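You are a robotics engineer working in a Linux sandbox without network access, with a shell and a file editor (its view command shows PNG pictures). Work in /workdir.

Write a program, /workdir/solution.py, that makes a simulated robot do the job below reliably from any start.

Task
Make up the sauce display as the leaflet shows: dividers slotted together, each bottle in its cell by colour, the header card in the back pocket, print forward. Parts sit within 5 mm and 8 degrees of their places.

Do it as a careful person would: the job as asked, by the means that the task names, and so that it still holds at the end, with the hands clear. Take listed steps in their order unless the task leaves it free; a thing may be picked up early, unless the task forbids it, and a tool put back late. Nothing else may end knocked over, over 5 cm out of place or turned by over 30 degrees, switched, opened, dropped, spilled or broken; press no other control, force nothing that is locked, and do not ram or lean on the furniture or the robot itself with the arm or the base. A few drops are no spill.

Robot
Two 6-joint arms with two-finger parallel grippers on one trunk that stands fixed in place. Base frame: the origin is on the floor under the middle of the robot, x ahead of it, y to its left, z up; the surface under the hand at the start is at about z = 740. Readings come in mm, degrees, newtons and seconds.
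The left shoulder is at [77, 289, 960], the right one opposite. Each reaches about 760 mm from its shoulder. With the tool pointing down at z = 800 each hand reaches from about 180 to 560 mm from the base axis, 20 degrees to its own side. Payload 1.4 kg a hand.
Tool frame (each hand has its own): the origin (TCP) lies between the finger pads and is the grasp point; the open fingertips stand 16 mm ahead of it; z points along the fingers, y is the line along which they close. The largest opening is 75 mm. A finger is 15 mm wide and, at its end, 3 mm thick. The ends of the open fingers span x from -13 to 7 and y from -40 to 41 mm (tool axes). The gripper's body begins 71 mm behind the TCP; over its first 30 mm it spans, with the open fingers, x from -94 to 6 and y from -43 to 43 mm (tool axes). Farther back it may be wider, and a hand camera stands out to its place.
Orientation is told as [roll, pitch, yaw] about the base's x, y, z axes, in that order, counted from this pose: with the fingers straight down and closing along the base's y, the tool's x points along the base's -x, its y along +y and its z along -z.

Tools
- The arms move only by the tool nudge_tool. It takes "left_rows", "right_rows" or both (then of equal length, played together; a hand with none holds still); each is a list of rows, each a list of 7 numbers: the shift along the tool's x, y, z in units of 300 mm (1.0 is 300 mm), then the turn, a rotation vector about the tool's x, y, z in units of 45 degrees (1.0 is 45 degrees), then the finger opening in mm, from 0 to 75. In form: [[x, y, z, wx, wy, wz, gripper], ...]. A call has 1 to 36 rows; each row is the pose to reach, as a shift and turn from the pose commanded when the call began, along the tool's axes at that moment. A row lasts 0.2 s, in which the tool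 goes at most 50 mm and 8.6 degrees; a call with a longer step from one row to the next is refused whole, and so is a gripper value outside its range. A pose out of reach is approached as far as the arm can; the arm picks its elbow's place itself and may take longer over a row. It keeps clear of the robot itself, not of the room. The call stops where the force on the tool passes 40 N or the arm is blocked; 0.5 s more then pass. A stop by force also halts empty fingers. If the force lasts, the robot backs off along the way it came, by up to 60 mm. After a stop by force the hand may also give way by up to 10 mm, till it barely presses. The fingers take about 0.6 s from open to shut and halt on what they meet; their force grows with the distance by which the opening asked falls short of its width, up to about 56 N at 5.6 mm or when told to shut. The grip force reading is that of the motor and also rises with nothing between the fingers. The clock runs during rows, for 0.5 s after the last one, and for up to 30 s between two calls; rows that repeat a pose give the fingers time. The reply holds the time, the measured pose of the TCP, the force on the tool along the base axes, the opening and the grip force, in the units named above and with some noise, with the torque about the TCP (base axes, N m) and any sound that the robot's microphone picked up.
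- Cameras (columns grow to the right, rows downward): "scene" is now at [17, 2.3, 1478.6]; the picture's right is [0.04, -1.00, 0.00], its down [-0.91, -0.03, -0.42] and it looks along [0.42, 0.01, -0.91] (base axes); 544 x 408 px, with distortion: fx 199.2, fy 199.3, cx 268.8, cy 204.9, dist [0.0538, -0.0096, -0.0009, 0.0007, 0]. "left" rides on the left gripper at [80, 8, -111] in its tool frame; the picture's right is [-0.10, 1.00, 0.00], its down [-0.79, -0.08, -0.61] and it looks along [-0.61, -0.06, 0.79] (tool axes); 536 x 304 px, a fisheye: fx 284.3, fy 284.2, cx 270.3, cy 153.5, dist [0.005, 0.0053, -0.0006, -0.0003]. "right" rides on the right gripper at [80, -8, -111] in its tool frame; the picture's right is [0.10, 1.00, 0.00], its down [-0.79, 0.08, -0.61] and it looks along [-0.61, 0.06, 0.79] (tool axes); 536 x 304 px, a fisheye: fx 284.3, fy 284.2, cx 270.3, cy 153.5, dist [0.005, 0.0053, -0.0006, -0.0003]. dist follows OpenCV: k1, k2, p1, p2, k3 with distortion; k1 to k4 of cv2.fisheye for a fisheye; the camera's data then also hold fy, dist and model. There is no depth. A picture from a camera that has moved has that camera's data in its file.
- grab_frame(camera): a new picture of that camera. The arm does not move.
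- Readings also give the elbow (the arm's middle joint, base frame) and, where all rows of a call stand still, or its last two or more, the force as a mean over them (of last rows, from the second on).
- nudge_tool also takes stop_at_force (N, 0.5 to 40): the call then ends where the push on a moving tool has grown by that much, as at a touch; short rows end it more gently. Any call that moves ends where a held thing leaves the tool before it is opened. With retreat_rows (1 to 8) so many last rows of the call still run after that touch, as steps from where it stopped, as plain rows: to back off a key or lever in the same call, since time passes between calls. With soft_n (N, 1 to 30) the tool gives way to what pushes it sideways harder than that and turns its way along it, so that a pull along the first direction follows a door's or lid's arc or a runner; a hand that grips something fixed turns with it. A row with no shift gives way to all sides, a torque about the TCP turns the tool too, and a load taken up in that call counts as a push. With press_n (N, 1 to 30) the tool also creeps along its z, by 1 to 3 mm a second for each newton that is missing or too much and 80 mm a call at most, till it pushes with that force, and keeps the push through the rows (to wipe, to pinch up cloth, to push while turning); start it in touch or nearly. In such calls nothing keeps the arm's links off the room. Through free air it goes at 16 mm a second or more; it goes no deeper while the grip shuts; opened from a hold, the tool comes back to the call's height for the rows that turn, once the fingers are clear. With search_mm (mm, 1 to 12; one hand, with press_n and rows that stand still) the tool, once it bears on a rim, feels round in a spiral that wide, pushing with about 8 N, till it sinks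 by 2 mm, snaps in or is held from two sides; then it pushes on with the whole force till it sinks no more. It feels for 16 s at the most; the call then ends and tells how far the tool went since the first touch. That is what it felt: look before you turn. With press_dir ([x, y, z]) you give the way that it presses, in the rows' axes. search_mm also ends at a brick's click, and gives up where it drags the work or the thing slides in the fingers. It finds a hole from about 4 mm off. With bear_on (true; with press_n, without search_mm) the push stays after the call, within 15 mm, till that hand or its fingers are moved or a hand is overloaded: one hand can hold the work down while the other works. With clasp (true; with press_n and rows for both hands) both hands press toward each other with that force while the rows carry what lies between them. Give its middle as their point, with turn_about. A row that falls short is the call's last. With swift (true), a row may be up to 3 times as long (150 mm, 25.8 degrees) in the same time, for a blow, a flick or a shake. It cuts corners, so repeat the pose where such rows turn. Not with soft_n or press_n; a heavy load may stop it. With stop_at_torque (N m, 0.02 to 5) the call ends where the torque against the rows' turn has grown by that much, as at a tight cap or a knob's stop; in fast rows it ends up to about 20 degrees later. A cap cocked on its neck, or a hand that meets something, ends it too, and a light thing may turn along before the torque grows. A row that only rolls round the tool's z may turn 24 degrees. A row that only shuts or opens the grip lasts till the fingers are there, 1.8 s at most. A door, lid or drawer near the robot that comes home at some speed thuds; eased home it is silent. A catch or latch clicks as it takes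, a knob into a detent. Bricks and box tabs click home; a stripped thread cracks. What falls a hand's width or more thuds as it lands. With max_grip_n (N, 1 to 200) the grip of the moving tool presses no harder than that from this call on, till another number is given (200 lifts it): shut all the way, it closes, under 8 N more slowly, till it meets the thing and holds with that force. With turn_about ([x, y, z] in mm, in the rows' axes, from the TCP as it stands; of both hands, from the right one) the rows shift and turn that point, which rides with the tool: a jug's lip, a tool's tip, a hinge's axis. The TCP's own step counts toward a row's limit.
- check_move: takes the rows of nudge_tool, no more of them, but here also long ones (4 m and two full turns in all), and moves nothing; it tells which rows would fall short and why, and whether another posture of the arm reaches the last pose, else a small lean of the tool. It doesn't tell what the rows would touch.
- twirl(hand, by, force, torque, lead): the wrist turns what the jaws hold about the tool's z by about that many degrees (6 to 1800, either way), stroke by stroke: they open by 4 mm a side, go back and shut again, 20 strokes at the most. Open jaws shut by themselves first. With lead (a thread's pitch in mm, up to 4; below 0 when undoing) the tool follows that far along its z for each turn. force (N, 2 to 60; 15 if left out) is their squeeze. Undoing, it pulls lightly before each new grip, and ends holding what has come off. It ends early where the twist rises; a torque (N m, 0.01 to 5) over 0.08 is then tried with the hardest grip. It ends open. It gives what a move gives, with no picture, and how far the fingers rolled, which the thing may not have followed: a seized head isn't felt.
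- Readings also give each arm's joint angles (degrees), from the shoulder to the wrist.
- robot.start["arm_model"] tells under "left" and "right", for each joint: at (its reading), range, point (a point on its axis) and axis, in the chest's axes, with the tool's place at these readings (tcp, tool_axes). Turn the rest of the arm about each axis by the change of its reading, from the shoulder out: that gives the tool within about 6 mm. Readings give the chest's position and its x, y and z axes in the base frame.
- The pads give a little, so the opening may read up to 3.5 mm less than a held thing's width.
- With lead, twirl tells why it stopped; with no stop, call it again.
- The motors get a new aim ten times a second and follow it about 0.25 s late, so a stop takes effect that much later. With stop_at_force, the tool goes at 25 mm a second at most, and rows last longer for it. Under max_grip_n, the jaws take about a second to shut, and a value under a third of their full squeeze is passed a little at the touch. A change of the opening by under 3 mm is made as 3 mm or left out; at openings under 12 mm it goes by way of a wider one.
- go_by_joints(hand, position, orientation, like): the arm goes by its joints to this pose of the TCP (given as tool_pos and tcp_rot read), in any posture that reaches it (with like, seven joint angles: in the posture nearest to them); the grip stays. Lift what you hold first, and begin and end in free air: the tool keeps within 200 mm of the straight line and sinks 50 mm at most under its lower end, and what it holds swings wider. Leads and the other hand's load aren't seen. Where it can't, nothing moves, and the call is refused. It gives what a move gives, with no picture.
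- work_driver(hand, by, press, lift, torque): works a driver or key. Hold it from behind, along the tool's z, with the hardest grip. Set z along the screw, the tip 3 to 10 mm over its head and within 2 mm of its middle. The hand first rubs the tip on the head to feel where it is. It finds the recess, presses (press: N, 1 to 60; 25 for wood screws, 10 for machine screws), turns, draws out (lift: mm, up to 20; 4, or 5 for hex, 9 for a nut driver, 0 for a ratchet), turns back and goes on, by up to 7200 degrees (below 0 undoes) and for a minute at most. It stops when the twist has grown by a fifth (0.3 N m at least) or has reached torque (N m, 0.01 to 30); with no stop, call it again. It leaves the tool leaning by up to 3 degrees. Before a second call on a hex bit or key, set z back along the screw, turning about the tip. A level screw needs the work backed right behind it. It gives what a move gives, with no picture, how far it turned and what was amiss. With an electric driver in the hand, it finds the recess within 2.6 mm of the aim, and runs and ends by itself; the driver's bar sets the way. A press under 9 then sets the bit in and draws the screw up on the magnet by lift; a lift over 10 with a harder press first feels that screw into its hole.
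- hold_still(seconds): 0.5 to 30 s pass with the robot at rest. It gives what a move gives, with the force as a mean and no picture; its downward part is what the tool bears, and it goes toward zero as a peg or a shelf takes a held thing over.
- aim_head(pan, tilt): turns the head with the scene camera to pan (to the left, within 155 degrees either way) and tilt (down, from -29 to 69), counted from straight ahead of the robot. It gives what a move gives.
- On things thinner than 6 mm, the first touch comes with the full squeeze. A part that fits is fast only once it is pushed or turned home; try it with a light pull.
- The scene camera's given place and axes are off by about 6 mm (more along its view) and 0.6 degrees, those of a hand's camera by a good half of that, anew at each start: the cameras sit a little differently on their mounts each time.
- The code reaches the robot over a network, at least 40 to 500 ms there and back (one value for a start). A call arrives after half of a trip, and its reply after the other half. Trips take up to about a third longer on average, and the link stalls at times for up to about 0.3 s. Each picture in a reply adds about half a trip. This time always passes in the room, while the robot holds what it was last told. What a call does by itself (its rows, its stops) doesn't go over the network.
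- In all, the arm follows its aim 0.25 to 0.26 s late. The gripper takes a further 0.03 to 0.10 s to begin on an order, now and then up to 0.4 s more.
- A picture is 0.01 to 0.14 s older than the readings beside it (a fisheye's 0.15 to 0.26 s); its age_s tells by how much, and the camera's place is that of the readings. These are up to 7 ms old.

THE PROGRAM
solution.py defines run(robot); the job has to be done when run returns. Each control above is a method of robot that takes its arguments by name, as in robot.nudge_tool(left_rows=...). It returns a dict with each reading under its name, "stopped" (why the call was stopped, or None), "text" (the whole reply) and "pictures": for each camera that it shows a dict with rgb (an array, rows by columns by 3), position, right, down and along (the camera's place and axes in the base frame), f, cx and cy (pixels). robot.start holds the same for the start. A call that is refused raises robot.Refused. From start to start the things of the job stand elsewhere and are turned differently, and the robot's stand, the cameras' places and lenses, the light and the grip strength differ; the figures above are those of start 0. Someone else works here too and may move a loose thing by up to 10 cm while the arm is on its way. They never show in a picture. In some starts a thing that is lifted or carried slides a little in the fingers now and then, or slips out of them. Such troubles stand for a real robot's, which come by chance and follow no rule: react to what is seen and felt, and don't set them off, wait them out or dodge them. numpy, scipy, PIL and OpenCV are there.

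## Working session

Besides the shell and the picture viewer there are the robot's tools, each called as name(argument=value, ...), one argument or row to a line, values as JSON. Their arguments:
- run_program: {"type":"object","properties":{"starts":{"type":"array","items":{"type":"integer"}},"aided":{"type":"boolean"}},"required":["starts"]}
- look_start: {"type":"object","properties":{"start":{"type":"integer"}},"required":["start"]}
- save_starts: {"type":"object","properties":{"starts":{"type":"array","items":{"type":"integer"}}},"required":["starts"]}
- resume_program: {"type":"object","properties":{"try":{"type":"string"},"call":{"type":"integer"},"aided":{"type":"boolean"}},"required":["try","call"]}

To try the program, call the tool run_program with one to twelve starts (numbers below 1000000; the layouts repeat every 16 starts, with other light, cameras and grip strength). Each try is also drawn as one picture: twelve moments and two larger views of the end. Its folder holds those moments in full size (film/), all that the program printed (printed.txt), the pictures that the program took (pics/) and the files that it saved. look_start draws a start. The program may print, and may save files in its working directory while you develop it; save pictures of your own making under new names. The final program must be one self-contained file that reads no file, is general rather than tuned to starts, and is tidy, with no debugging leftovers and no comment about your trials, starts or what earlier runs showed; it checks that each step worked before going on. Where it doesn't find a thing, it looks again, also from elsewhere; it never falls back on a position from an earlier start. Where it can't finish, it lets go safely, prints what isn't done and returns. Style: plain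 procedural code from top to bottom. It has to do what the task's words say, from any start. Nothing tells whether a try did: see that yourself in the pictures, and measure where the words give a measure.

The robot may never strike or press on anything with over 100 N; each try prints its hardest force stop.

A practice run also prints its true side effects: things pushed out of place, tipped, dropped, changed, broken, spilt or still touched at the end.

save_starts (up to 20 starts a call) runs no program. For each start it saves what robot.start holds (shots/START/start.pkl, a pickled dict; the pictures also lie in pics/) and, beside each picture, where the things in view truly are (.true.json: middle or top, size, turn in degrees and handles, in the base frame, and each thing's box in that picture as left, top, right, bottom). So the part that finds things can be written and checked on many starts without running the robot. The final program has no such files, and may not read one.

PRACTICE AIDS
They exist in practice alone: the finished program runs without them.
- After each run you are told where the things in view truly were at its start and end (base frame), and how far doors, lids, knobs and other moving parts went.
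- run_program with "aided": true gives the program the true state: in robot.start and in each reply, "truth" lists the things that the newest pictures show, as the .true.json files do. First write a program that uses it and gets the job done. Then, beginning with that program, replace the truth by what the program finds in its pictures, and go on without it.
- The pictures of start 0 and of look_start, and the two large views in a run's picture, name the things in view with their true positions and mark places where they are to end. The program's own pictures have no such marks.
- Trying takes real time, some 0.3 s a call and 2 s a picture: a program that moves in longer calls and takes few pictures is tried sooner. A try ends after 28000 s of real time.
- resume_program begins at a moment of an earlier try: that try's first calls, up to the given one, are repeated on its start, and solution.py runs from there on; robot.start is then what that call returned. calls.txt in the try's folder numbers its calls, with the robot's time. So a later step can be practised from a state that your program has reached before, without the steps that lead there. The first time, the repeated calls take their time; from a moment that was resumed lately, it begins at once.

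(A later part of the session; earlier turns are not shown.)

run_program(
  starts=[16,18,22,24,30],
  aided=true,
)

```text
start 16: the program ran to its end; ended at 139 s after 90 calls; force stops 0; side effects: none; picture: runs/013_start16/film.png
truly, at the start (base frame, mm): long divider middle [335.0, 0.0, 780.0], turned -90.0 degrees; short divider middle [560.0, 250.0, 780.0], turned 0.0 degrees; short divider middle [560.0, 195.0, 780.0], turned 0.0 degrees; short divider middle [560.0, -195.0, 780.0], turned 0.0 degrees; short divider middle [560.0, -250.0, 780.0], turned 0.0 degrees; header card middle [590.0, 0.0, 838.0], turned -90.0 degrees; red sauce bottle middle [296.0, 321.0, 796.0], turned 138.0 degrees; red sauce bottle middle [453.0, 165.0, 796.0], turned -80.0 degrees; green sauce bottle middle [330.0, 227.0, 796.0], turned 64.0 degrees; green sauce bottle middle [504.0, 392.0, 796.0], turned -19.0 degrees; yellow sauce bottle middle [360.0, -342.0, 796.0], turned 110.0 degrees; yellow sauce bottle middle [468.0, 279.0, 796.0], turned -118.0 degrees; green sauce bottle middle [454.0, -191.0, 796.0], turned -95.0 degrees; green sauce bottle middle [568.0, -394.0, 796.0], turned -22.0 degrees; red sauce bottle middle [358.0, -215.0, 796.0], turned -60.0 degrees; red sauce bottle middle [444.0, -329.0, 796.0], turned 129.0 degrees
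truly, at the end (base frame, mm): long divider middle [335.0, 0.0, 780.0], turned -90.0 degrees; short divider middle [560.0, 250.0, 780.0], turned 0.0 degrees; short divider middle [560.0, 195.0, 780.0], turned 0.0 degrees; short divider middle [560.0, -195.0, 780.0], turned 0.0 degrees; short divider middle [560.0, -250.0, 780.0], turned 0.0 degrees; header card middle [517.0, 1.0, 842.0], turned -90.0 degrees; red sauce bottle middle [296.0, 321.0, 796.0], turned 138.0 degrees; red sauce bottle middle [453.0, 165.0, 796.0], turned -80.0 degrees; green sauce bottle middle [330.0, 227.0, 796.0], turned 64.0 degrees; green sauce bottle middle [504.0, 392.0, 796.0], turned -19.0 degrees; yellow sauce bottle middle [360.0, -342.0, 796.0], turned 110.0 degrees; yellow sauce bottle middle [468.0, 279.0, 796.0], turned -118.0 degrees; green sauce bottle middle [454.0, -191.0, 796.0], turned -95.0 degrees; green sauce bottle middle [568.0, -394.0, 796.0], turned -22.0 degrees; red sauce bottle middle [358.0, -215.0, 796.0], turned -60.0 degrees; red sauce bottle middle [444.0, -329.0, 796.0], turned 129.0 degrees

start 18: the program ran to its end; ended at 162 s after 117 calls; force stops 1, the hardest at 40 N; side effects: none; picture: runs/013_start18/film.png
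truly, at the start (base frame, mm): long divider middle [385.0, 50.0, 780.0], turned -90.0 degrees; short divider middle [610.0, 300.0, 780.0], turned 0.0 degrees; short divider middle [610.0, 245.0, 780.0], turned 0.0 degrees; short divider middle [610.0, -145.0, 780.0], turned 0.0 degrees; short divider middle [610.0, -200.0, 780.0], turned 0.0 degrees; header card middle [640.0, 50.0, 838.0], turned -90.0 degrees; red sauce bottle middle [383.0, 371.0, 796.0], turned -83.0 degrees; red sauce bottle middle [468.0, 256.0, 796.0], turned 14.0 degrees; green sauce bottle middle [360.0, 282.0, 796.0], turned -66.0 degrees; green sauce bottle middle [577.0, 353.0, 796.0], turned 152.0 degrees; yellow sauce bottle middle [365.0, -228.0, 796.0], turned -146.0 degrees; yellow sauce bottle middle [479.0, 370.0, 796.0], turned -160.0 degrees; green sauce bottle middle [466.0, -124.0, 796.0], turned -155.0 degrees; green sauce bottle middle [521.0, -388.0, 796.0], turned -145.0 degrees; red sauce bottle middle [475.0, -205.0, 796.0], turned -94.0 degrees; red sauce bottle middle [450.0, -297.0, 796.0], turned 116.0 degrees
truly, at the end (base frame, mm): long divider middle [385.0, 50.0, 780.0], turned -90.0 degrees; short divider middle [610.0, 300.0, 780.0], turned 0.0 degrees; short divider middle [610.0, 245.0, 780.0], turned 0.0 degrees; short divider middle [610.0, -145.0, 780.0], turned 0.0 degrees; short divider middle [610.0, -200.0, 780.0], turned 0.0 degrees; header card middle [651.0, 63.0, 817.0], turned -90.0 degrees; red sauce bottle middle [383.0, 371.0, 796.0], turned -83.0 degrees; red sauce bottle middle [468.0, 256.0, 796.0], turned 14.0 degrees; green sauce bottle middle [360.0, 282.0, 796.0], turned -66.0 degrees; green sauce bottle middle [577.0, 353.0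, 796.0], turned 152.0 degrees; yellow sauce bottle middle [365.0, -228.0, 796.0], turned -146.0 degrees; yellow sauce bottle middle [479.0, 370.0, 796.0], turned -160.0 degrees; green sauce bottle middle [466.0, -124.0, 796.0], turned -155.0 degrees; red sauce bottle middle [475.0, -205.0, 796.0], turned -94.0 degrees; red sauce bottle middle [450.0, -297.0, 796.0], turned 116.0 degrees; display tray middle [518.0, 50.0, 778.0], turned -90.0 degrees
header card: the part has slid in the fingers
header card: the right arm stopped: stopped in row 7 (right hand): the force on the tool passed its limit at 40 N (the readings are from after the stop); the commanded pose is now the measured one
header card: the right arm stopped: out of reach
header card: the right arm stopped: out of reach
header card: the left arm stopped: out of reach
header card: the left arm stopped: out of reach
Stopped: too many mishaps. Not in the tray: header card
The hands are not clear: the right arm stopped: out of reach

start 22: the program ran to its end; ended at 139 s after 77 calls; force stops 0; side effects: none; picture: runs/013_start22/film.png
truly, at the start (base frame, mm): long divider middle [435.0, 0.0, 780.0], turned -90.0 degrees; short divider middle [660.0, 250.0, 780.0], turned 0.0 degrees; short divider middle [660.0, 195.0, 780.0], turned 0.0 degrees; short divider middle [660.0, -195.0, 780.0], turned 0.0 degrees; short divider middle [660.0, -250.0, 780.0], turned 0.0 degrees; header card middle [690.0, 0.0, 838.0], turned -90.0 degrees; red sauce bottle middle [394.0, 303.0, 796.0], turned 53.0 degrees; red sauce bottle middle [533.0, 164.0, 796.0], turned -80.0 degrees; green sauce bottle middle [467.0, 169.0, 796.0], turned -64.0 degrees; green sauce bottle middle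 [534.0, 402.0, 796.0], turned -70.0 degrees; yellow sauce bottle middle [393.0, -307.0, 796.0], turned 13.0 degrees; yellow sauce bottle middle [523.0, 241.0, 796.0], turned -94.0 degrees; green sauce bottle middle [530.0, -181.0, 796.0], turned -136.0 degrees; green sauce bottle middle [522.0, -366.0, 796.0], turned -136.0 degrees; red sauce bottle middle [418.0, -226.0, 796.0], turned -121.0 degrees; red sauce bottle middle [517.0, -302.0, 796.0], turned 90.0 degrees
truly, at the end (base frame, mm): long divider middle [435.0, 0.0, 780.0], turned -90.0 degrees; short divider middle [660.0, 250.0, 780.0], turned 0.0 degrees; short divider middle [660.0, 195.0, 780.0], turned 0.0 degrees; short divider middle [660.0, -195.0, 780.0], turned 0.0 degrees; short divider middle [660.0, -250.0, 780.0], turned 0.0 degrees; header card middle [688.0, -2.0, 839.0], turned -90.0 degrees; red sauce bottle middle [394.0, 303.0, 796.0], turned 53.0 degrees; red sauce bottle middle [533.0, 164.0, 796.0], turned -80.0 degrees; green sauce bottle middle [467.0, 169.0, 796.0], turned -64.0 degrees; green sauce bottle middle [534.0, 402.0, 796.0], turned -70.0 degrees; yellow sauce bottle middle [393.0, -307.0, 796.0], turned 13.0 degrees; yellow sauce bottle middle [523.0, 241.0, 796.0], turned -94.0 degrees; green sauce bottle middle [530.0, -181.0, 796.0], turned -136.0 degrees; green sauce bottle middle [522.0, -366.0, 796.0], turned -136.0 degrees; red sauce bottle middle [418.0, -226.0, 796.0], turned -121.0 degrees; red sauce bottle middle [517.0, -302.0, 796.0], turned 90.0 degrees
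header card: the part has slid in the fingers
header card: the left arm stopped: out of reach
header card: the left arm stopped: out of reach
header card: the left arm stopped: out of reach
header card: the left arm stopped: out of reach
header card: the left arm stopped: out of reach
Stopped: too many mishaps. Not in the tray: header card

start 24: the program ran to its end; ended at 132 s after 81 calls; force stops 0; side effects: none; picture: runs/013_start24/film.png
truly, at the start (base frame, mm): long divider middle [385.0, 150.0, 780.0], turned -90.0 degrees; short divider middle [610.0, 400.0, 780.0], turned 0.0 degrees; short divider middle [610.0, 345.0, 780.0], turned 0.0 degrees; short divider middle [610.0, -45.0, 780.0], turned 0.0 degrees; short divider middle [610.0, -100.0, 780.0], turned 0.0 degrees; header card middle [640.0, 150.0, 838.0], turned -90.0 degrees; red sauce bottle middle [457.0, 403.0, 796.0], turned 33.0 degrees; red sauce bottle middle [522.0, 357.0, 796.0], turned -2.0 degrees; green sauce bottle middle [452.0, 324.0, 796.0], turned 87.0 degrees; green sauce bottle middle [362.0, 508.0, 796.0], turned 126.0 degrees; yellow sauce bottle middle [361.0, -152.0, 796.0], turned 150.0 degrees; yellow sauce bottle middle [630.0, 498.0, 796.0], turned -121.0 degrees; green sauce bottle middle [498.0, -44.0, 796.0], turned -87.0 degrees; green sauce bottle middle [581.0, -256.0, 796.0], turned 121.0 degrees; red sauce bottle middle [341.0, 59.0, 796.0], turned 158.0 degrees; red sauce bottle middle [381.0, -57.0, 796.0], turned -62.0 degrees
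truly, at the end (base frame, mm): long divider middle [385.0, 150.0, 780.0], turned -90.0 degrees; short divider middle [610.0, 400.0, 780.0], turned 0.0 degrees; short divider middle [610.0, 345.0, 780.0], turned 0.0 degrees; short divider middle [610.0, -45.0, 780.0], turned 0.0 degrees; short divider middle [610.0, -100.0, 780.0], turned 0.0 degrees; header card middle [638.0, 149.0, 839.0], turned -90.0 degrees; red sauce bottle middle [457.0, 403.0, 796.0], turned 33.0 degrees; red sauce bottle middle [522.0, 357.0, 796.0], turned -2.0 degrees; green sauce bottle middle [452.0, 324.0, 796.0], turned 87.0 degrees; green sauce bottle middle [362.0, 508.0, 796.0], turned 126.0 degrees; yellow sauce bottle middle [361.0, -152.0, 796.0], turned 150.0 degrees; yellow sauce bottle middle [630.0, 498.0, 796.0], turned -121.0 degrees; green sauce bottle middle [498.0, -44.0, 796.0], turned -87.0 degrees; green sauce bottle middle [581.0, -256.0, 796.0], turned 121.0 degrees; red sauce bottle middle [341.0, 59.0, 796.0], turned 158.0 degrees; red sauce bottle middle [381.0, -57.0, 796.0], turned -62.0 degrees
header card: the part has slid in the fingers
header card: the right arm stopped: out of reach
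header card: the right arm stopped: out of reach
header card: the left arm stopped: out of reach
header card: the left arm stopped: out of reach
header card: the left arm stopped: out of reach
Stopped: too many mishaps. Not in the tray: header card

start 30: the program ran to its end; ended at 145 s after 83 calls; force stops 2, the hardest at 46 N; side effects: none; picture: runs/013_start30/film.png
truly, at the start (base frame, mm): long divider middle [435.0, -50.0, 780.0], turned -90.0 degrees; short divider middle [660.0, 200.0, 780.0], turned 0.0 degrees; short divider middle [660.0, 145.0, 780.0], turned 0.0 degrees; short divider middle [660.0, -245.0, 780.0], turned 0.0 degrees; short divider middle [660.0, -300.0, 780.0], turned 0.0 degrees; header card middle [690.0, -50.0, 838.0], turned -90.0 degrees; red sauce bottle middle [429.0, 293.0, 796.0], turned 71.0 degrees; red sauce bottle middle [520.0, 144.0, 796.0], turned -109.0 degrees; green sauce bottle middle [420.0, 175.0, 796.0], turned -178.0 degrees; green sauce bottle middle [502.0, 337.0, 796.0], turned -56.0 degrees; yellow sauce bottle middle [389.0, -361.0, 796.0], turned 92.0 degrees; yellow sauce bottle middle [696.0, 275.0, 796.0], turned 74.0 degrees; green sauce bottle middle [528.0, -246.0, 796.0], turned 159.0 degrees; green sauce bottle middle [540.0, -408.0, 796.0], turned -94.0 degrees; red sauce bottle middle [410.0, -224.0, 796.0], turned -112.0 degrees; red sauce bottle middle [531.0, -326.0, 796.0], turned 102.0 degrees
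truly, at the end (base frame, mm): long divider middle [435.0, -50.0, 780.0], turned -90.0 degrees; short divider middle [660.0, 200.0, 780.0], turned 0.0 degrees; short divider middle [660.0, 145.0, 780.0], turned 0.0 degrees; short divider middle [660.0, -245.0, 780.0], turned 0.0 degrees; short divider middle [660.0, -300.0, 780.0], turned 0.0 degrees; header card middle [690.0, -47.0, 838.0], turned -90.0 degrees; red sauce bottle middle [429.0, 293.0, 796.0], turned 71.0 degrees; red sauce bottle middle [520.0, 144.0, 796.0], turned -109.0 degrees; green sauce bottle middle [420.0, 175.0, 796.0], turned -178.0 degrees; green sauce bottle middle [502.0, 337.0, 796.0], turned -56.0 degrees; yellow sauce bottle middle [389.0, -361.0, 796.0], turned 92.0 degrees; yellow sauce bottle middle [696.0, 275.0, 796.0], turned 74.0 degrees; green sauce bottle middle [528.0, -246.0, 796.0], turned 159.0 degrees; green sauce bottle middle [540.0, -408.0, 796.0], turned -94.0 degrees; red sauce bottle middle [410.0, -224.0, 796.0], turned -112.0 degrees; red sauce bottle middle [531.0, -326.0, 796.0], turned 102.0 degrees
header card: the left arm stopped: stopped in row 7 (left hand): the force on the tool passed its limit at 40 N (the readings are from after the stop); the commanded pose is now the measured one
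header card: the left arm stopped: out of reach
header card: the left arm stopped: out of reach
header card: the left arm stopped: stopped in row 3 (left hand): the force on the tool passed its limit at 46 N (the readings are from after the stop); the commanded pose is now the measured one
header card: no clear way for the left arm
header card: no clear way for the left arm
Stopped: too many mishaps. Not in the tray: header card
```

```bash
cd /workdir; ls; wc -l src/*
```

```text
ba.py
build.py
dev.py
events.py
geo0.py
kin.py
lib0.py
model0.py
mont.py
pics
reach1.py
runs
shots
solution.py
src
start0
t1.py
t10.py
t11.py
t12.py
t13.py
t14.py
t15.py
t16.py
t17.py
t18.py
t19.py
t2.py
t20.py
t21.py
t22.py
t23.py
t24.py
t25.py
t26.py
t27.py
t28.py
t29.py
t3.py
t30.py
t31.py
t4.py
t5.py
t6.py
t7.py
t8.py
t9.py
tmp
tr.sh
up.py
vis0.py
   94 src/a_base.py
  127 src/b_model.py
  195 src/c_vision.py
  113 src/d_arm.py
  185 src/e_look.py
  154 src/f_move.py
   96 src/g_station.py
  105 src/h_plan.py
  282 src/i_job.py
  106 src/z_dev.py
 1457 total
```

```bash
cd /workdir; cat src/a_base.py src/b_model.py
```

```text
"""Make up the sauce display: dividers, two rows of bottles, header card.

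All poses are 4x4 matrices in the bench frame: its origin is on the bench top under
the middle of the tray, x points to the tray's back, y to its left, z up (mm, degrees).
The pictures are matched against a model of the work station. That tells where the
hands truly are and how a part sits in the fingers.
"""
from functools import cache
from itertools import product
from types import SimpleNamespace

import cv2
import numpy as np
from scipy.ndimage import gaussian_filter1d
from scipy.spatial.distance import cdist
from scipy.spatial.transform import Rotation

SIDE = {"left": 1, "right": -1}
OTHER = {"left": "right", "right": "left"}
BENCH_Z = 740.0
PITCH = 47.4                    # from cell to cell
FLOOR, RIM, POCKET_RIM = 9.5, 57.5, 69.5
POCKET_X = 51.2
STAND_FLOOR = 6.0
DIVIDER_H, CARD_H, BOTTLE_H = 68.0, 185.0, 112.0
LEAFLET_ROW = ("red", "green", "yellow", "green", "red")


class Trouble(Exception):
    """A step did not work out."""


# ---------------------------------------------------------------- poses

def shift(x=0.0, y=0.0, z=0.0):
    pose = np.eye(4)
    pose[:3, 3] = x, y, z
    return pose


def turn(axis, angle):
    cos, sin = np.cos(np.radians(angle)), np.sin(np.radians(angle))
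    i, j = {"x": (1, 2), "y": (2, 0), "z": (0, 1)}[axis]
    pose = np.eye(4)
    pose[i, i], pose[i, j], pose[j, i], pose[j, j] = cos, -sin, sin, cos
    return pose


DOWN = np.diag([-1.0, 1.0, -1.0, 1.0])
inv = np.linalg.inv
norm = np.linalg.norm


def pointing(azimuth, tilt):
    """Fingers closing level, leaning from straight down by tilt towards the azimuth."""
    return turn("z", azimuth) @ turn("y", -tilt) @ DOWN


def apply(pose, points):
    return np.asarray(points, float) @ pose[:3, :3].T + pose[:3, 3]


def displaced(pose, step):
    """The pose shifted by step[:3] and turned about its own origin by step[3:], in outer axes."""
    out = pose.copy()
    out[:3, :3] = Rotation.from_rotvec(step[3:], degrees=True).as_matrix() @ pose[:3, :3]
    out[:3, 3] += step[:3]
    return out


def motion(step, pivot):
    """The rigid motion that displaces things by a step about the pivot."""
    return displaced(shift(*pivot), step) @ shift(*-pivot)


def difference(start, end):
    """The step that displaces start to end."""
    spin = Rotation.from_matrix(end[:3, :3] @ start[:3, :3].T).as_rotvec(degrees=True)
    return np.r_[end[:3, 3] - start[:3, 3], spin]


def lever(arm):
    """Carries a small step over to a point that lies at arm from the step's origin."""
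    out = np.eye(6)
    out[:3, 3:] = np.radians(np.cross(np.eye(3), arm)).T
    return out


def spread(sigmas, pose=np.eye(4)):
    """Covariance of a step, from its standard deviations along the axes of a pose."""
    axes = np.kron(np.eye(2), pose[:3, :3])
    return axes @ np.diag(np.square(sigmas)) @ axes.T


# ---------------------------------------------------------------- shapes of things

PAINTS = {                      # colour of a face that looks up, and of one that looks sideways
    "bench": ((20, 75, 135), (20, 75, 135)),
    "board": ((205, 150, 80), (135, 88, 38)),
    "tray floor": ((185, 135, 68), (135, 88, 38)),
    "wood": ((165, 128, 58), (112, 86, 38)),
    "steel": ((66, 72, 70), (36, 42, 46)),
    "finger": ((38, 38, 36), (38, 38, 36)),
    "red": ((205, 45, 38), (150, 23, 21)),
    "green": ((95, 150, 38), (58, 107, 23)),
    "yellow": ((230, 175, 40), (185, 130, 20)),
    "backdrop": ((130, 130, 130), (130, 130, 130)),
    "unknown": ((np.nan,) * 3, (np.nan,) * 3),
}
PRINT = (115, 15, 22)


def loft(low, high, paint, printed=(), gap=5.0):
    """A convex solid between two rings of corners, with sample points along its edges."""
    low, high = np.array(low, float), np.array(high, float)
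    low2, high2 = np.roll(low, -1, 0), np.roll(high, -1, 0)
    middle = (low + high).mean(0) / 2
    lids = [np.cross(ring[1] - ring[0], ring[2] - ring[0]) for ring in (low, high)]
    normals = np.vstack([np.cross(high2 - low, high - low2), lids])
    spots = np.vstack([(low + low2 + high + high2) / 4, low[0], high[0]])
    normals *= (np.sign(((spots - middle) * normals).sum(1)) / norm(normals, axis=1))[:, None]
    colours = np.where(normals[:, 2:] > 0.7, *np.array(PAINTS[paint], float))
    colours[list(printed)] = PRINT
    starts, runs = np.vstack([low, high, low]), np.vstack([low2 - low, high2 - high, high - low])
    lengths = norm(runs, axis=1)
    counts = (lengths / gap + 0.7).astype(int) * (paint not in ("bench", "unknown"))
    edge = np.repeat(np.arange(len(counts)), counts)
    along = (np.arange(len(edge)) - (np.cumsum(counts) - counts)[edge] + 0.5) / counts[edge]
    return dict(normals=normals, offsets=(spots * normals).sum(1), colours=colours, middle=middle,
                radius=norm(np.vstack([low, high]) - middle, axis=1).max(),
                points=starts[edge] + runs[edge] * along[:, None], tangents=runs[edge] / lengths[edge, None])


def oblong(xs, ys, z):
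    (x0, x1), (y0, y1) = sorted(xs), sorted(ys)
    return [(x0, y0, z), (x0, y1, z), (x1, y1, z), (x1, y0, z)]


def block(xs, ys, zs, paint, printed=()):
    """Its faces are numbered: 0 front, 1 left, 2 back, 3 right."""
    return loft(oblong(xs, ys, zs[0]), oblong(xs, ys, zs[1]), paint, printed)


def bottle(colour, corners=28):
    """A bottle that stands on z = 0."""
    angles = np.arange(corners) * 2 * np.pi / corners
    rings = [np.c_[r * np.cos(angles), r * np.sin(angles), np.full(corners, z)] for r, z in BOTTLE_PROFILE]
    return [loft(rings[i], rings[i + 1], colour, gap=3.0) for i in (0, 1, 2, 4)]


def placed(solids, pose):
    axes, out = pose[:3, :3], []
    for solid in solids:
        normals = solid["normals"] @ axes.T
        out.append(dict(solid, normals=normals, offsets=solid["offsets"] + normals @ pose[:3, 3],
                        middle=apply(pose, solid["middle"]), points=apply(pose, solid["points"]),
                        tangents=solid["tangents"] @ axes.T))
    return out


def edge_points(solids):
    return np.vstack([solid["points"] for solid in solids])


def stand(half_length, height, foot):
    """A wooden stand that holds a board along its y."""
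    rails = [block((s * 2.3, s * 12), (-half_length, half_length), (6, height), "wood") for s in (-1, 1)]
    return rails + [block((-14, 14), (-foot, foot), (0, 5.8), "wood")]


def slotted(half_length, slots, from_top):
    """A divider along its y, standing on z = 0."""
    heights = (33.0, 62.5, DIVIDER_H) if from_top else (35.0, 5.5, 0.0)
    solid_part = (0, heights[0]) if from_top else (heights[0], DIVIDER_H)
    out = [block((-1.5, 1.5), (-half_length, half_length), solid_part, "board")]
    for a, b in zip([None] + slots, slots + [None]):
        rings = [oblong((-1.5, 1.5), (-half_length if a is None else a + w, half_length if b is None else b - w), z)
                 for w, z in zip((2.2, 2.2, 5.2), heights)]
        out += [loft(rings[0], rings[1], "board"), loft(rings[1], rings[2], "board")]
    return out


SLOTS = [PITCH * k for k in (-1.5, -0.5, 0.5, 1.5)]
LONG_STAND, CARD_STAND = shift(-130, 0, STAND_FLOOR), shift(125, 0, STAND_FLOOR)
SHORT_STANDS = [shift(95, y, STAND_FLOOR) @ turn("z", 90) for y in (-250, -195, 195, 250)]
BENCH = [block((-190, 440), (-650, 650), (-30, 0), "bench")]
LEAFLET = [loft(oblong((165, 440), (40, 650), 0), oblong((270, 440), (40, 650), 400), "unknown")]
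STATION = [block((-49, -46), (-117.2, 117.2), (6, RIM), "board", [0]),
           block((46, 49), (-117.2, 117.2), (6, RIM), "board"),
           block((53.5, 56.5), (-117.2, 117.2), (6, POCKET_RIM), "board"),
           block((-49, 56), (117.2, 120.2), (6, RIM), "board", [0, 1]),
           block((-49, 56), (-120.2, -117.2), (6, RIM), "board", [0, 3]),
           block((-46, 46), (-117.2, 117.2), (6, FLOOR - 0.1), "tray floor"),
           block((-57.5, 64.7), (-142.7, 142.7), (0, 6), "steel"),
           block((-57.5, 64.7), (120.2, 128.3), (6, 20.3), "steel"),
           block((-57.5, 64.7), (-128.3, -120.2), (6, 20.3), "steel")]
STATION += placed(stand(80, 21.2, 94), shift(-130)) + placed(stand(90, 54.3, 104), shift(125))
for place in SHORT_STANDS:
    STATION += placed(stand(35, 21.2, 49), shift(z=-STAND_FLOOR) @ place)

BOTTLE_PROFILE = [(20.5, 0), (20.5, 69.8), (10.5, 88.9), (10.5, 93.6), (12.35, 93.6), (12.35, 111.4)]
SHAPES = {"long divider": slotted(116, SLOTS, True), "short divider": slotted(45, [0.0], False),
          "header card": [block((-1.5, 1.5), (-115.5, 115.5), (0, CARD_H), "board", [0])]}
SHAPES.update({colour: bottle(colour) for colour in LEAFLET_ROW})
HEIGHTS = {"long divider": DIVIDER_H, "short divider": DIVIDER_H, "header card": CARD_H, **dict.fromkeys(LEAFLET_ROW, BOTTLE_H)}

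# One finger, level by level: z, x towards the camera, x away from it, inner y, outer y.
FINGER = [(16, 6.8, -3.7, 0.1, 2.7), (7, 6.9, -11.9, 0, 4.2), (-11, 7, -29.2, 1, 7.4), (-50, 7.1, -61.9, 3.2, 23.5)]


def gripper(opening, paint="finger", margin=0.0):
    """The fingers in the tool frame, and the body behind them."""
    out = [block((-95, 10), (-opening / 2 - 30, opening / 2 + 30), (-100, -47), "unknown"),
           block((-95, 10), (-60, 60), (-190, -66), "unknown")]
    for s in (-1, 1):
        rings = [oblong((near + margin, far - margin), (s * (opening / 2 + a - margin), s * (opening / 2 + b + margin)), z + margin)
                 for z, near, far, a, b in FINGER]
        out += [loft(a, b, paint, gap=2.0) for a, b in zip(rings, rings[1:])]
    return out
```

```bash
cd /workdir; cat src/c_vision.py src/d_arm.py
```

```text
# ---------------------------------------------------------------- matching pictures with the model

FAR = 1e4                       # the depth of a ray that meets nothing


def distort(picture, x, y):
    k1, k2, p1, p2, k3 = picture["dist"]
    r2 = x * x + y * y
    gain = 1 + r2 * (k1 + r2 * (k2 + r2 * k3))
    return x * gain + 2 * p1 * x * y + p2 * (r2 + 2 * x * x), y * gain + p1 * (r2 + 2 * y * y) + 2 * p2 * x * y


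def fisheye_gain(picture, angle):
    return 1 + sum(k * angle ** (2 * i + 2) for i, k in enumerate(picture["dist"]))


def project(picture, camera, points):
    """Pixels of bench points; far outside the picture for those that the lens can't see."""
    x, y, z = np.moveaxis((points - camera[:3, 3]) @ camera[:3, :3], -1, 0)
    radius = np.hypot(x, y) + 1e-9
    angle = np.arctan2(radius, z)
    if picture["model"] == "fisheye":
        scale = angle * fisheye_gain(picture, angle) / radius
        x, y = x * scale, y * scale
    else:
        x, y = distort(picture, x / np.maximum(z, 1), y / np.maximum(z, 1))
    pixels = np.stack([picture["f"] * x + picture["cx"], picture["fy"] * y + picture["cy"]], -1)
    return np.where(angle[..., None] < 1.1, pixels, -1000.0)


def rays(picture, camera, pixels):
    u, v = (pixels[..., 0] - picture["cx"]) / picture["f"], (pixels[..., 1] - picture["cy"]) / picture["fy"]
    if picture["model"] == "fisheye":
        angle = radius = np.hypot(u, v) + 1e-9
        for _ in range(3):
            angle = radius / fisheye_gain(picture, angle)
        ways = np.stack([u * np.sin(angle) / radius, v * np.sin(angle) / radius, np.cos(angle)], -1)
    else:
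        x, y = u, v
        for _ in range(6):
            xd, yd = distort(picture, x, y)
            x, y = x + u - xd, y + v - yd
        ways = np.stack([x, y, np.ones_like(x)], -1)
    return (ways / norm(ways, axis=-1, keepdims=True)) @ camera[:3, :3].T


def in_picture(picture, pixels, border=3):
    height, width = picture["rgb"].shape[:2]
    return ((pixels > border) & (pixels < np.array([width, height]) - 1 - border)).all(-1)


def cast(solids, eye, ways):
    """Distance to, and colour of, the first solid along each ray."""
    shape, ways = ways.shape[:-1], ways.reshape(-1, 3)
    depth, colour = np.full(len(ways), FAR), np.full((len(ways), 3), np.nan)
    for solid in solids:
        to = solid["middle"] - eye
        room = to @ to - solid["radius"] ** 2
        near = np.flatnonzero(ways @ to > np.sqrt(room)) if room > 0 else np.arange(len(ways))
        if not len(near):
            continue
        slope = solid["normals"] @ ways[near].T + 1e-12
        reach = (solid["offsets"] - solid["normals"] @ eye)[:, None] / slope
        entries = np.where(slope < 0, reach, -1e9)
        entry = entries.max(0)
        hit = (entry > 0) & (entry < np.where(slope > 0, reach, 1e9).min(0)) & (entry < depth[near])
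        depth[near[hit]] = entry[hit]
        colour[near[hit]] = solid["colours"][entries[:, hit].argmax(0)]
    return depth.reshape(shape), colour.reshape(*shape, 3)


def in_sight(solids, camera, points, slack=1.0):
    ways = points - camera[:3, 3]
    distance = norm(ways, axis=-1)
    return cast(solids, camera[:3, 3], ways / distance[..., None])[0] > distance - slack


def pixel_flow(picture, camera, points, pivot):
    """How the pixels of points move with each part of a small step about the pivot."""
    moves = [np.broadcast_to(e, points.shape) for e in np.eye(3)] + [np.radians(np.cross(e, points - pivot)) for e in np.eye(3)]
    pixels = project(picture, camera, points)
    return np.stack([(project(picture, camera, points + 0.01 * m) - pixels) * 100 for m in moves], -1).clip(-200, 200)


def hues(rgb):
    """How blue, how red and how warm each pixel is, from 0 to 1."""
    r, g, b = np.moveaxis(rgb.astype(np.float32), -1, 0)
    return np.stack([((b - r) / (b + r + 25) - 0.15) * 5, ((r - g) / (r + g + 15) - 0.35) * 6,
                     ((r - b) / (r + b + 25) - 0.15) * 5], -1).clip(0, 1)


def fit_areas(picture, camera, others, body, pivot, cover, blurs=(6, 6, 4, 4, 2.5, 2.5, 1.5, 1.5), cell=4):
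    """Rough fit: the step about the pivot that lays the body's blurred colour areas over the picture's."""
    height, width = (n // cell for n in picture["rgb"].shape[:2])
    seen = cv2.resize(hues(picture["rgb"]), (width, height), interpolation=cv2.INTER_AREA)
    ways = rays(picture, camera, np.dstack(np.meshgrid(np.arange(width), np.arange(height))) * cell + (cell - 1) / 2)
    behind, backdrop = cast(others, camera[:3, 3], ways)
    step, prior = np.zeros(6), inv(cover)
    for blur in blurs:
        depth, colour = cast(placed(body, motion(step, pivot)), camera[:3, 3], ways)
        mine = depth < behind
        colour = np.where(mine[..., None], colour, backdrop)
        known = np.isfinite(colour[..., 0]).astype(np.float32)
        weight = cv2.GaussianBlur(known, (0, 0), blur)[..., None] + 1e-3
        model, real = (cv2.GaussianBlur(a * known[..., None], (0, 0), blur) / weight for a in (hues(np.nan_to_num(colour)), seen))
        slope = np.stack(np.gradient((model + real) / 2, cell, axis=(1, 0)), -1)
        use = mine & (known > 0) & (np.abs(slope).sum((2, 3)) > 0.002)
        flow = pixel_flow(picture, camera, camera[:3, 3] + ways[use] * depth[use, None], pivot + step[:3])
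        jacobian, miss = (slope[use] @ flow).reshape(-1, 6), (model - real)[use].ravel()
        weighted = jacobian.T / (1 + (miss / 0.5) ** 2) / (0.4 * blur) ** 2
        step += np.linalg.solve(weighted @ jacobian + prior, weighted @ miss - prior @ step)
    return step


def match_edges(picture, camera, solids, points, tangents, reach, any_colour):
    """For each edge point in sight: its index, its normal in the picture, and the likeness of the
    model's colour profile to the picture's at half-pixel steps along that normal. With any_colour, a
    profile of the right shape counts too, as for a glossy bottle or a board in front of the leaflet."""
    pixels = project(picture, camera, points)
    index = np.flatnonzero(in_picture(picture, pixels))
    index = index[in_sight(solids, camera, points[index], 0.7)]
    along = project(picture, camera, points[index] + 0.1 * tangents[index]) - pixels[index]
    along /= norm(along, axis=1, keepdims=True) + 1e-12
    across = along[:, ::-1] * (-1, 1)

    def profile(offsets):
        depth, colour = cast(solids, camera[:3, 3], rays(picture, camera, pixels[index, None] + across[:, None] * offsets[:, None]))
        return np.where(depth[..., None] < FAR, colour, PAINTS["backdrop"][0] if any_colour else np.nan)

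    keep = np.abs(np.diff(profile(np.array([-0.12, 0.12])), axis=1)).sum((1, 2)) > 30
    index, along, across = index[keep], along[keep], across[keep]
    model = profile(np.arange(-4.75, 5, 0.5))
    keep = np.isfinite(model).all((1, 2))
    index, along, across = index[keep], along[keep], across[keep]
    if not len(index):
        return index, across, np.zeros((0, 4 * reach + 1))
    model = np.diff(gaussian_filter1d(model[keep], 1.5, axis=1, mode="nearest"), axis=1)[:, 2:-2]
    offsets = np.arange(-3.75 - reach, 4 + reach, 0.5)
    line = pixels[index, None] + across[:, None] * offsets[:, None]
    image = picture["rgb"].astype(np.float32)
    real = sum(cv2.remap(image, (line + a * along[:, None]).astype(np.float32), None, cv2.INTER_LINEAR,
                         borderMode=cv2.BORDER_REPLICATE) for a in (-1.5, 0, 1.5)) / 3
    real = np.lib.stride_tricks.sliding_window_view(np.diff(real, axis=1), model.shape[1], axis=1)
    likeness = np.einsum("ntc,nsct->ns", model, real)
    if any_colour:
        main = model[np.arange(len(model)), norm(model, axis=2).argmax(1)]
        shape = np.einsum("ntc,nc->nt", model, main) / (norm(main, axis=1, keepdims=True) + 1e-6)
        likeness = np.maximum(likeness, 0.85 * norm(np.einsum("nt,nsct->nsc", shape, real), axis=2))
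    return index, across, likeness / np.sqrt(((model ** 2).sum((1, 2))[:, None] + 1) * ((real ** 2).sum((2, 3)) + 60))


def best_offsets(likeness, reach):
    """Offset in pixels and height of each line's best match, near ones first."""
    offsets = np.arange(-reach, reach + 0.1, 0.5)
    best = (likeness - 0.15 * (offsets / reach) ** 2).argmax(1).clip(1, len(offsets) - 2)
    a, b, c = (likeness[np.arange(len(best)), best + k] for k in (-1, 0, 1))
    return offsets[best] + ((a - c) / (2 * np.minimum(a - 2 * b + c, -1e-6))).clip(-1, 1) / 2, b


def fit_edges(picture, camera, others, body, pivot, cover, step=np.zeros(6), reaches=(5, 3, 2), any_colour=False):
    """Fine fit: the body's step about the pivot, the information that the picture holds about it,
    how many edge points should be in sight, and the share of them that were found."""
    prior = inv(cover)
    for reach in reaches:
        solids = placed(body, motion(step, pivot))
        points, tangents = edge_points(solids), np.vstack([solid["tangents"] for solid in solids])
        index, across, likeness = match_edges(picture, camera, others + solids, points, tangents, reach, any_colour)
        offsets, height = best_offsets(likeness, reach)
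        jacobian = np.einsum("na,nab->nb", across, pixel_flow(picture, camera, points[index], pivot + step[:3]))
        more = np.zeros(6)
        for scale in np.geomspace(reach / 1.5, max(0.6, reach / 6), 6):
            weight = ((height - 0.5) * 3).clip(0, 1) / (1 + ((offsets - jacobian @ more) / scale) ** 2) ** 2
            weighted = jacobian.T * weight / (2 * scale) ** 2
            more = np.linalg.solve(weighted @ jacobian + prior, weighted @ offsets - prior @ step)
        step = step + more
    found = (height > 0.6) & (np.abs(offsets - jacobian @ more) < 1)
    return SimpleNamespace(step=step, info=weighted @ jacobian, count=len(index), share=found.sum() / max(len(index), 1))


def fit(picture, camera, others, body, pivot, cover, enough, any_colour=False):
    """The fine fit; if it finds too small a share of the edges, once more after a rough fit."""
    best = fit_edges(picture, camera, others, body, pivot, cover, any_colour=any_colour)
    if best.share < enough and best.count:
        step = fit_areas(picture, camera, others, body, pivot, cover)
        best = max(best, fit_edges(picture, camera, others, body, pivot, cover, step, (8, 5, 3, 2), any_colour), key=lambda f: f.share)
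    return best


def given_camera(picture):
    """The camera's pose in the base frame, as the robot reads it."""
    pose = shift(*picture["position"])
    pose[:3, :3] = Rotation.from_matrix(np.array([picture["right"], picture["down"], picture["along"]]).T).as_matrix()
    return pose


# ---------------------------------------------------------------- where the arms are

LINKS = [(shift(), "z"), (shift(20), "y"), (shift(z=264), "y"), (shift(245, 0, 60), "y"), (shift(74), "z"), (shift(), "x")]
FLANGE = shift(166.3, 0, -44) @ turn("y", 90)
UPPER_ARM, FOREARM, FOREARM_ANGLE = 264.0, np.hypot(245, 60), np.degrees(np.arctan2(245, 60))
LIMITS = np.array([(-120, 120), (-88, 118), (8 - FOREARM_ANGLE, 85), (-88, 88), (-88, 88), (-118, 118)])

# How large the errors of an arm may be: of the base's place, of the tool's place on the wrist, of each
# joint's zero, its sag under load, its play under load, its scale, and a remainder that holds only nearby.
ERROR_SIZES = np.r_[10, 10, 6, 0.2, 0.2, 0.8, 2, 2, 2, 0.5, 0.5, 0.5,
                    [2.0] * 6, [0.7] * 6, [0.15] * 6, [0.3] * 6, 0.1, 0.08, 0.08, 0.12, 0.12, 0.12]


def shoulder(hand):
    return shift(60, 300 * SIDE[hand], 960)


def link_frames(hand, joints):
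    """The frame of each joint and then the tool's, in the base frame."""
    frames = [shoulder(hand)]
    for (offset, axis), angle in zip(LINKS, joints):
        frames.append(frames[-1] @ offset @ turn(axis, angle))
    return np.array(frames[1:] + [frames[-1] @ FLANGE])


def joints_for(hand, tool):
    """The joint angles for a tool pose in the base frame. Out of reach, the elbow is past its limit."""
    wrist = inv(shoulder(hand)) @ tool @ inv(FLANGE)
    swing = np.degrees(np.arctan2(wrist[1, 3], wrist[0, 3]))
    wrist = turn("z", -swing) @ wrist
    pitch, yaw = np.arctan2(-wrist[2, 0], wrist[0, 0]), np.arcsin(wrist[1, 0].clip(-1, 1))
    roll = np.arctan2(-wrist[1, 2], wrist[1, 1])
    out, up = wrist[0, 3] - 20 - 74 * np.cos(pitch), wrist[2, 3] + 74 * np.sin(pitch)
    bend = np.arccos(np.clip((out ** 2 + up ** 2 - UPPER_ARM ** 2 - FOREARM ** 2) / (2 * UPPER_ARM * FOREARM), -1, 1))
    lean = np.degrees(np.arctan2(out, up) - np.arctan2(FOREARM * np.sin(bend), UPPER_ARM + FOREARM * np.cos(bend)))
    elbow = np.degrees(bend) - FOREARM_ANGLE
    return np.array([swing, lean, elbow, np.degrees(pitch) - lean - elbow, np.degrees(yaw), np.degrees(roll)])


def joint_room(joints):
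    return np.minimum(joints - LIMITS[:, 0], LIMITS[:, 1] - joints)


def error_basis(job, arm, joints):
    """The tool pose that these joint readings stand for, and how each error displaces it."""
    frames = job.base @ link_frames(arm.hand, joints)
    tool, origins = frames[-1], frames[:6, :3, 3]
    axes = frames[np.arange(6), :3, [2, 1, 1, 1, 2, 0]]
    by_joint = np.vstack([np.radians(np.cross(axes, tool[:3, 3] - origins)).T, axes.T])
    weights = ((apply(tool, (-44, 0, -100)), 0.8, 6), (origins[3], 0.9, 3), (origins[2], 1.2, 2))
    load = sum(mass * (np.arange(6) < borne) * np.cross(at - origins, axes)[:, 2] for at, mass, borne in weights) / 100
    gains = (1, load, np.tanh(load / 0.05), np.radians(joints), 1)
    return tool, np.hstack([lever(tool[:3, 3]), np.kron(np.eye(2), tool[:3, :3])] + [by_joint * gain for gain in gains])


def tool_pose(job, arm, joints=None):
    """Where the tool truly is, now or at the given joint readings."""
    tool, basis = error_basis(job, arm, arm.joints if joints is None else joints)
    return displaced(tool, basis @ arm.errors)


def tool_doubt(job, arm):
    basis = error_basis(job, arm, arm.joints)[1]
    return basis @ arm.cover @ basis.T


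def reading_for(job, arm, goal):
    """What the tool pose will read when the tool is truly at the goal."""
    reading = inv(job.base) @ goal
    for _ in range(3):
        basis = error_basis(job, arm, joints_for(arm.hand, reading))[1]
        reading = inv(job.base) @ displaced(goal, -basis @ arm.errors)
    return reading


def joints_at(job, arm, goal):
    return joints_for(arm.hand, reading_for(job, arm, goal))


def learn(job, arm, seen, info):
    """Takes in that the best fit to a picture, which holds that much information, puts the tool at seen."""
    tool, basis = error_basis(job, arm, arm.joints)
    gain = arm.cover @ basis.T
    arm.errors = arm.errors + gain @ np.linalg.solve(basis @ gain, difference(tool, seen) - basis @ arm.errors)
    arm.cover = arm.cover - gain @ info @ np.linalg.solve(np.eye(6) + basis @ gain @ info, gain.T)
    arm.cover = (arm.cover + arm.cover.T) / 2
    carry_load(job, arm)


def carry_load(job, arm):
    if arm.load:
        arm.load.pose = tool_pose(job, arm) @ arm.grip


def take_readings(job, reply):
    for hand, arm in job.arms.items():
        roll, pitch, yaw = reply[hand + "_tcp_rot"]
        arm.reading = shift(*reply[hand + "_tool_pos"]) @ turn("z", yaw) @ turn("y", pitch) @ turn("x", roll) @ DOWN
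        arm.gap = reply[hand + "_finger_gap"]
        joints = joints_for(hand, arm.reading)
        kept = np.r_[np.ones(len(ERROR_SIZES) - 6), np.exp(-0.02 - np.abs(joints - arm.joints) / 10 - norm(joints - arm.joints) / 30)]
        arm.errors = arm.errors * kept
        arm.cover = arm.cover * np.outer(kept, kept) + np.diag((1 - kept ** 2) * ERROR_SIZES ** 2)
        arm.joints = joints
        carry_load(job, arm)


def new_arm(hand, lens):
    mount = shift(80, 8 * SIDE[hand], -111) @ turn("z", 90 + 5.6 * SIDE[hand]) @ turn("x", -37.8)
    return SimpleNamespace(hand=hand, lens=lens, mount=mount, joints=np.zeros(6), opening=75.0, load=None, grip=None,
                           errors=np.zeros(len(ERROR_SIZES)), cover=np.diag(ERROR_SIZES ** 2))
```

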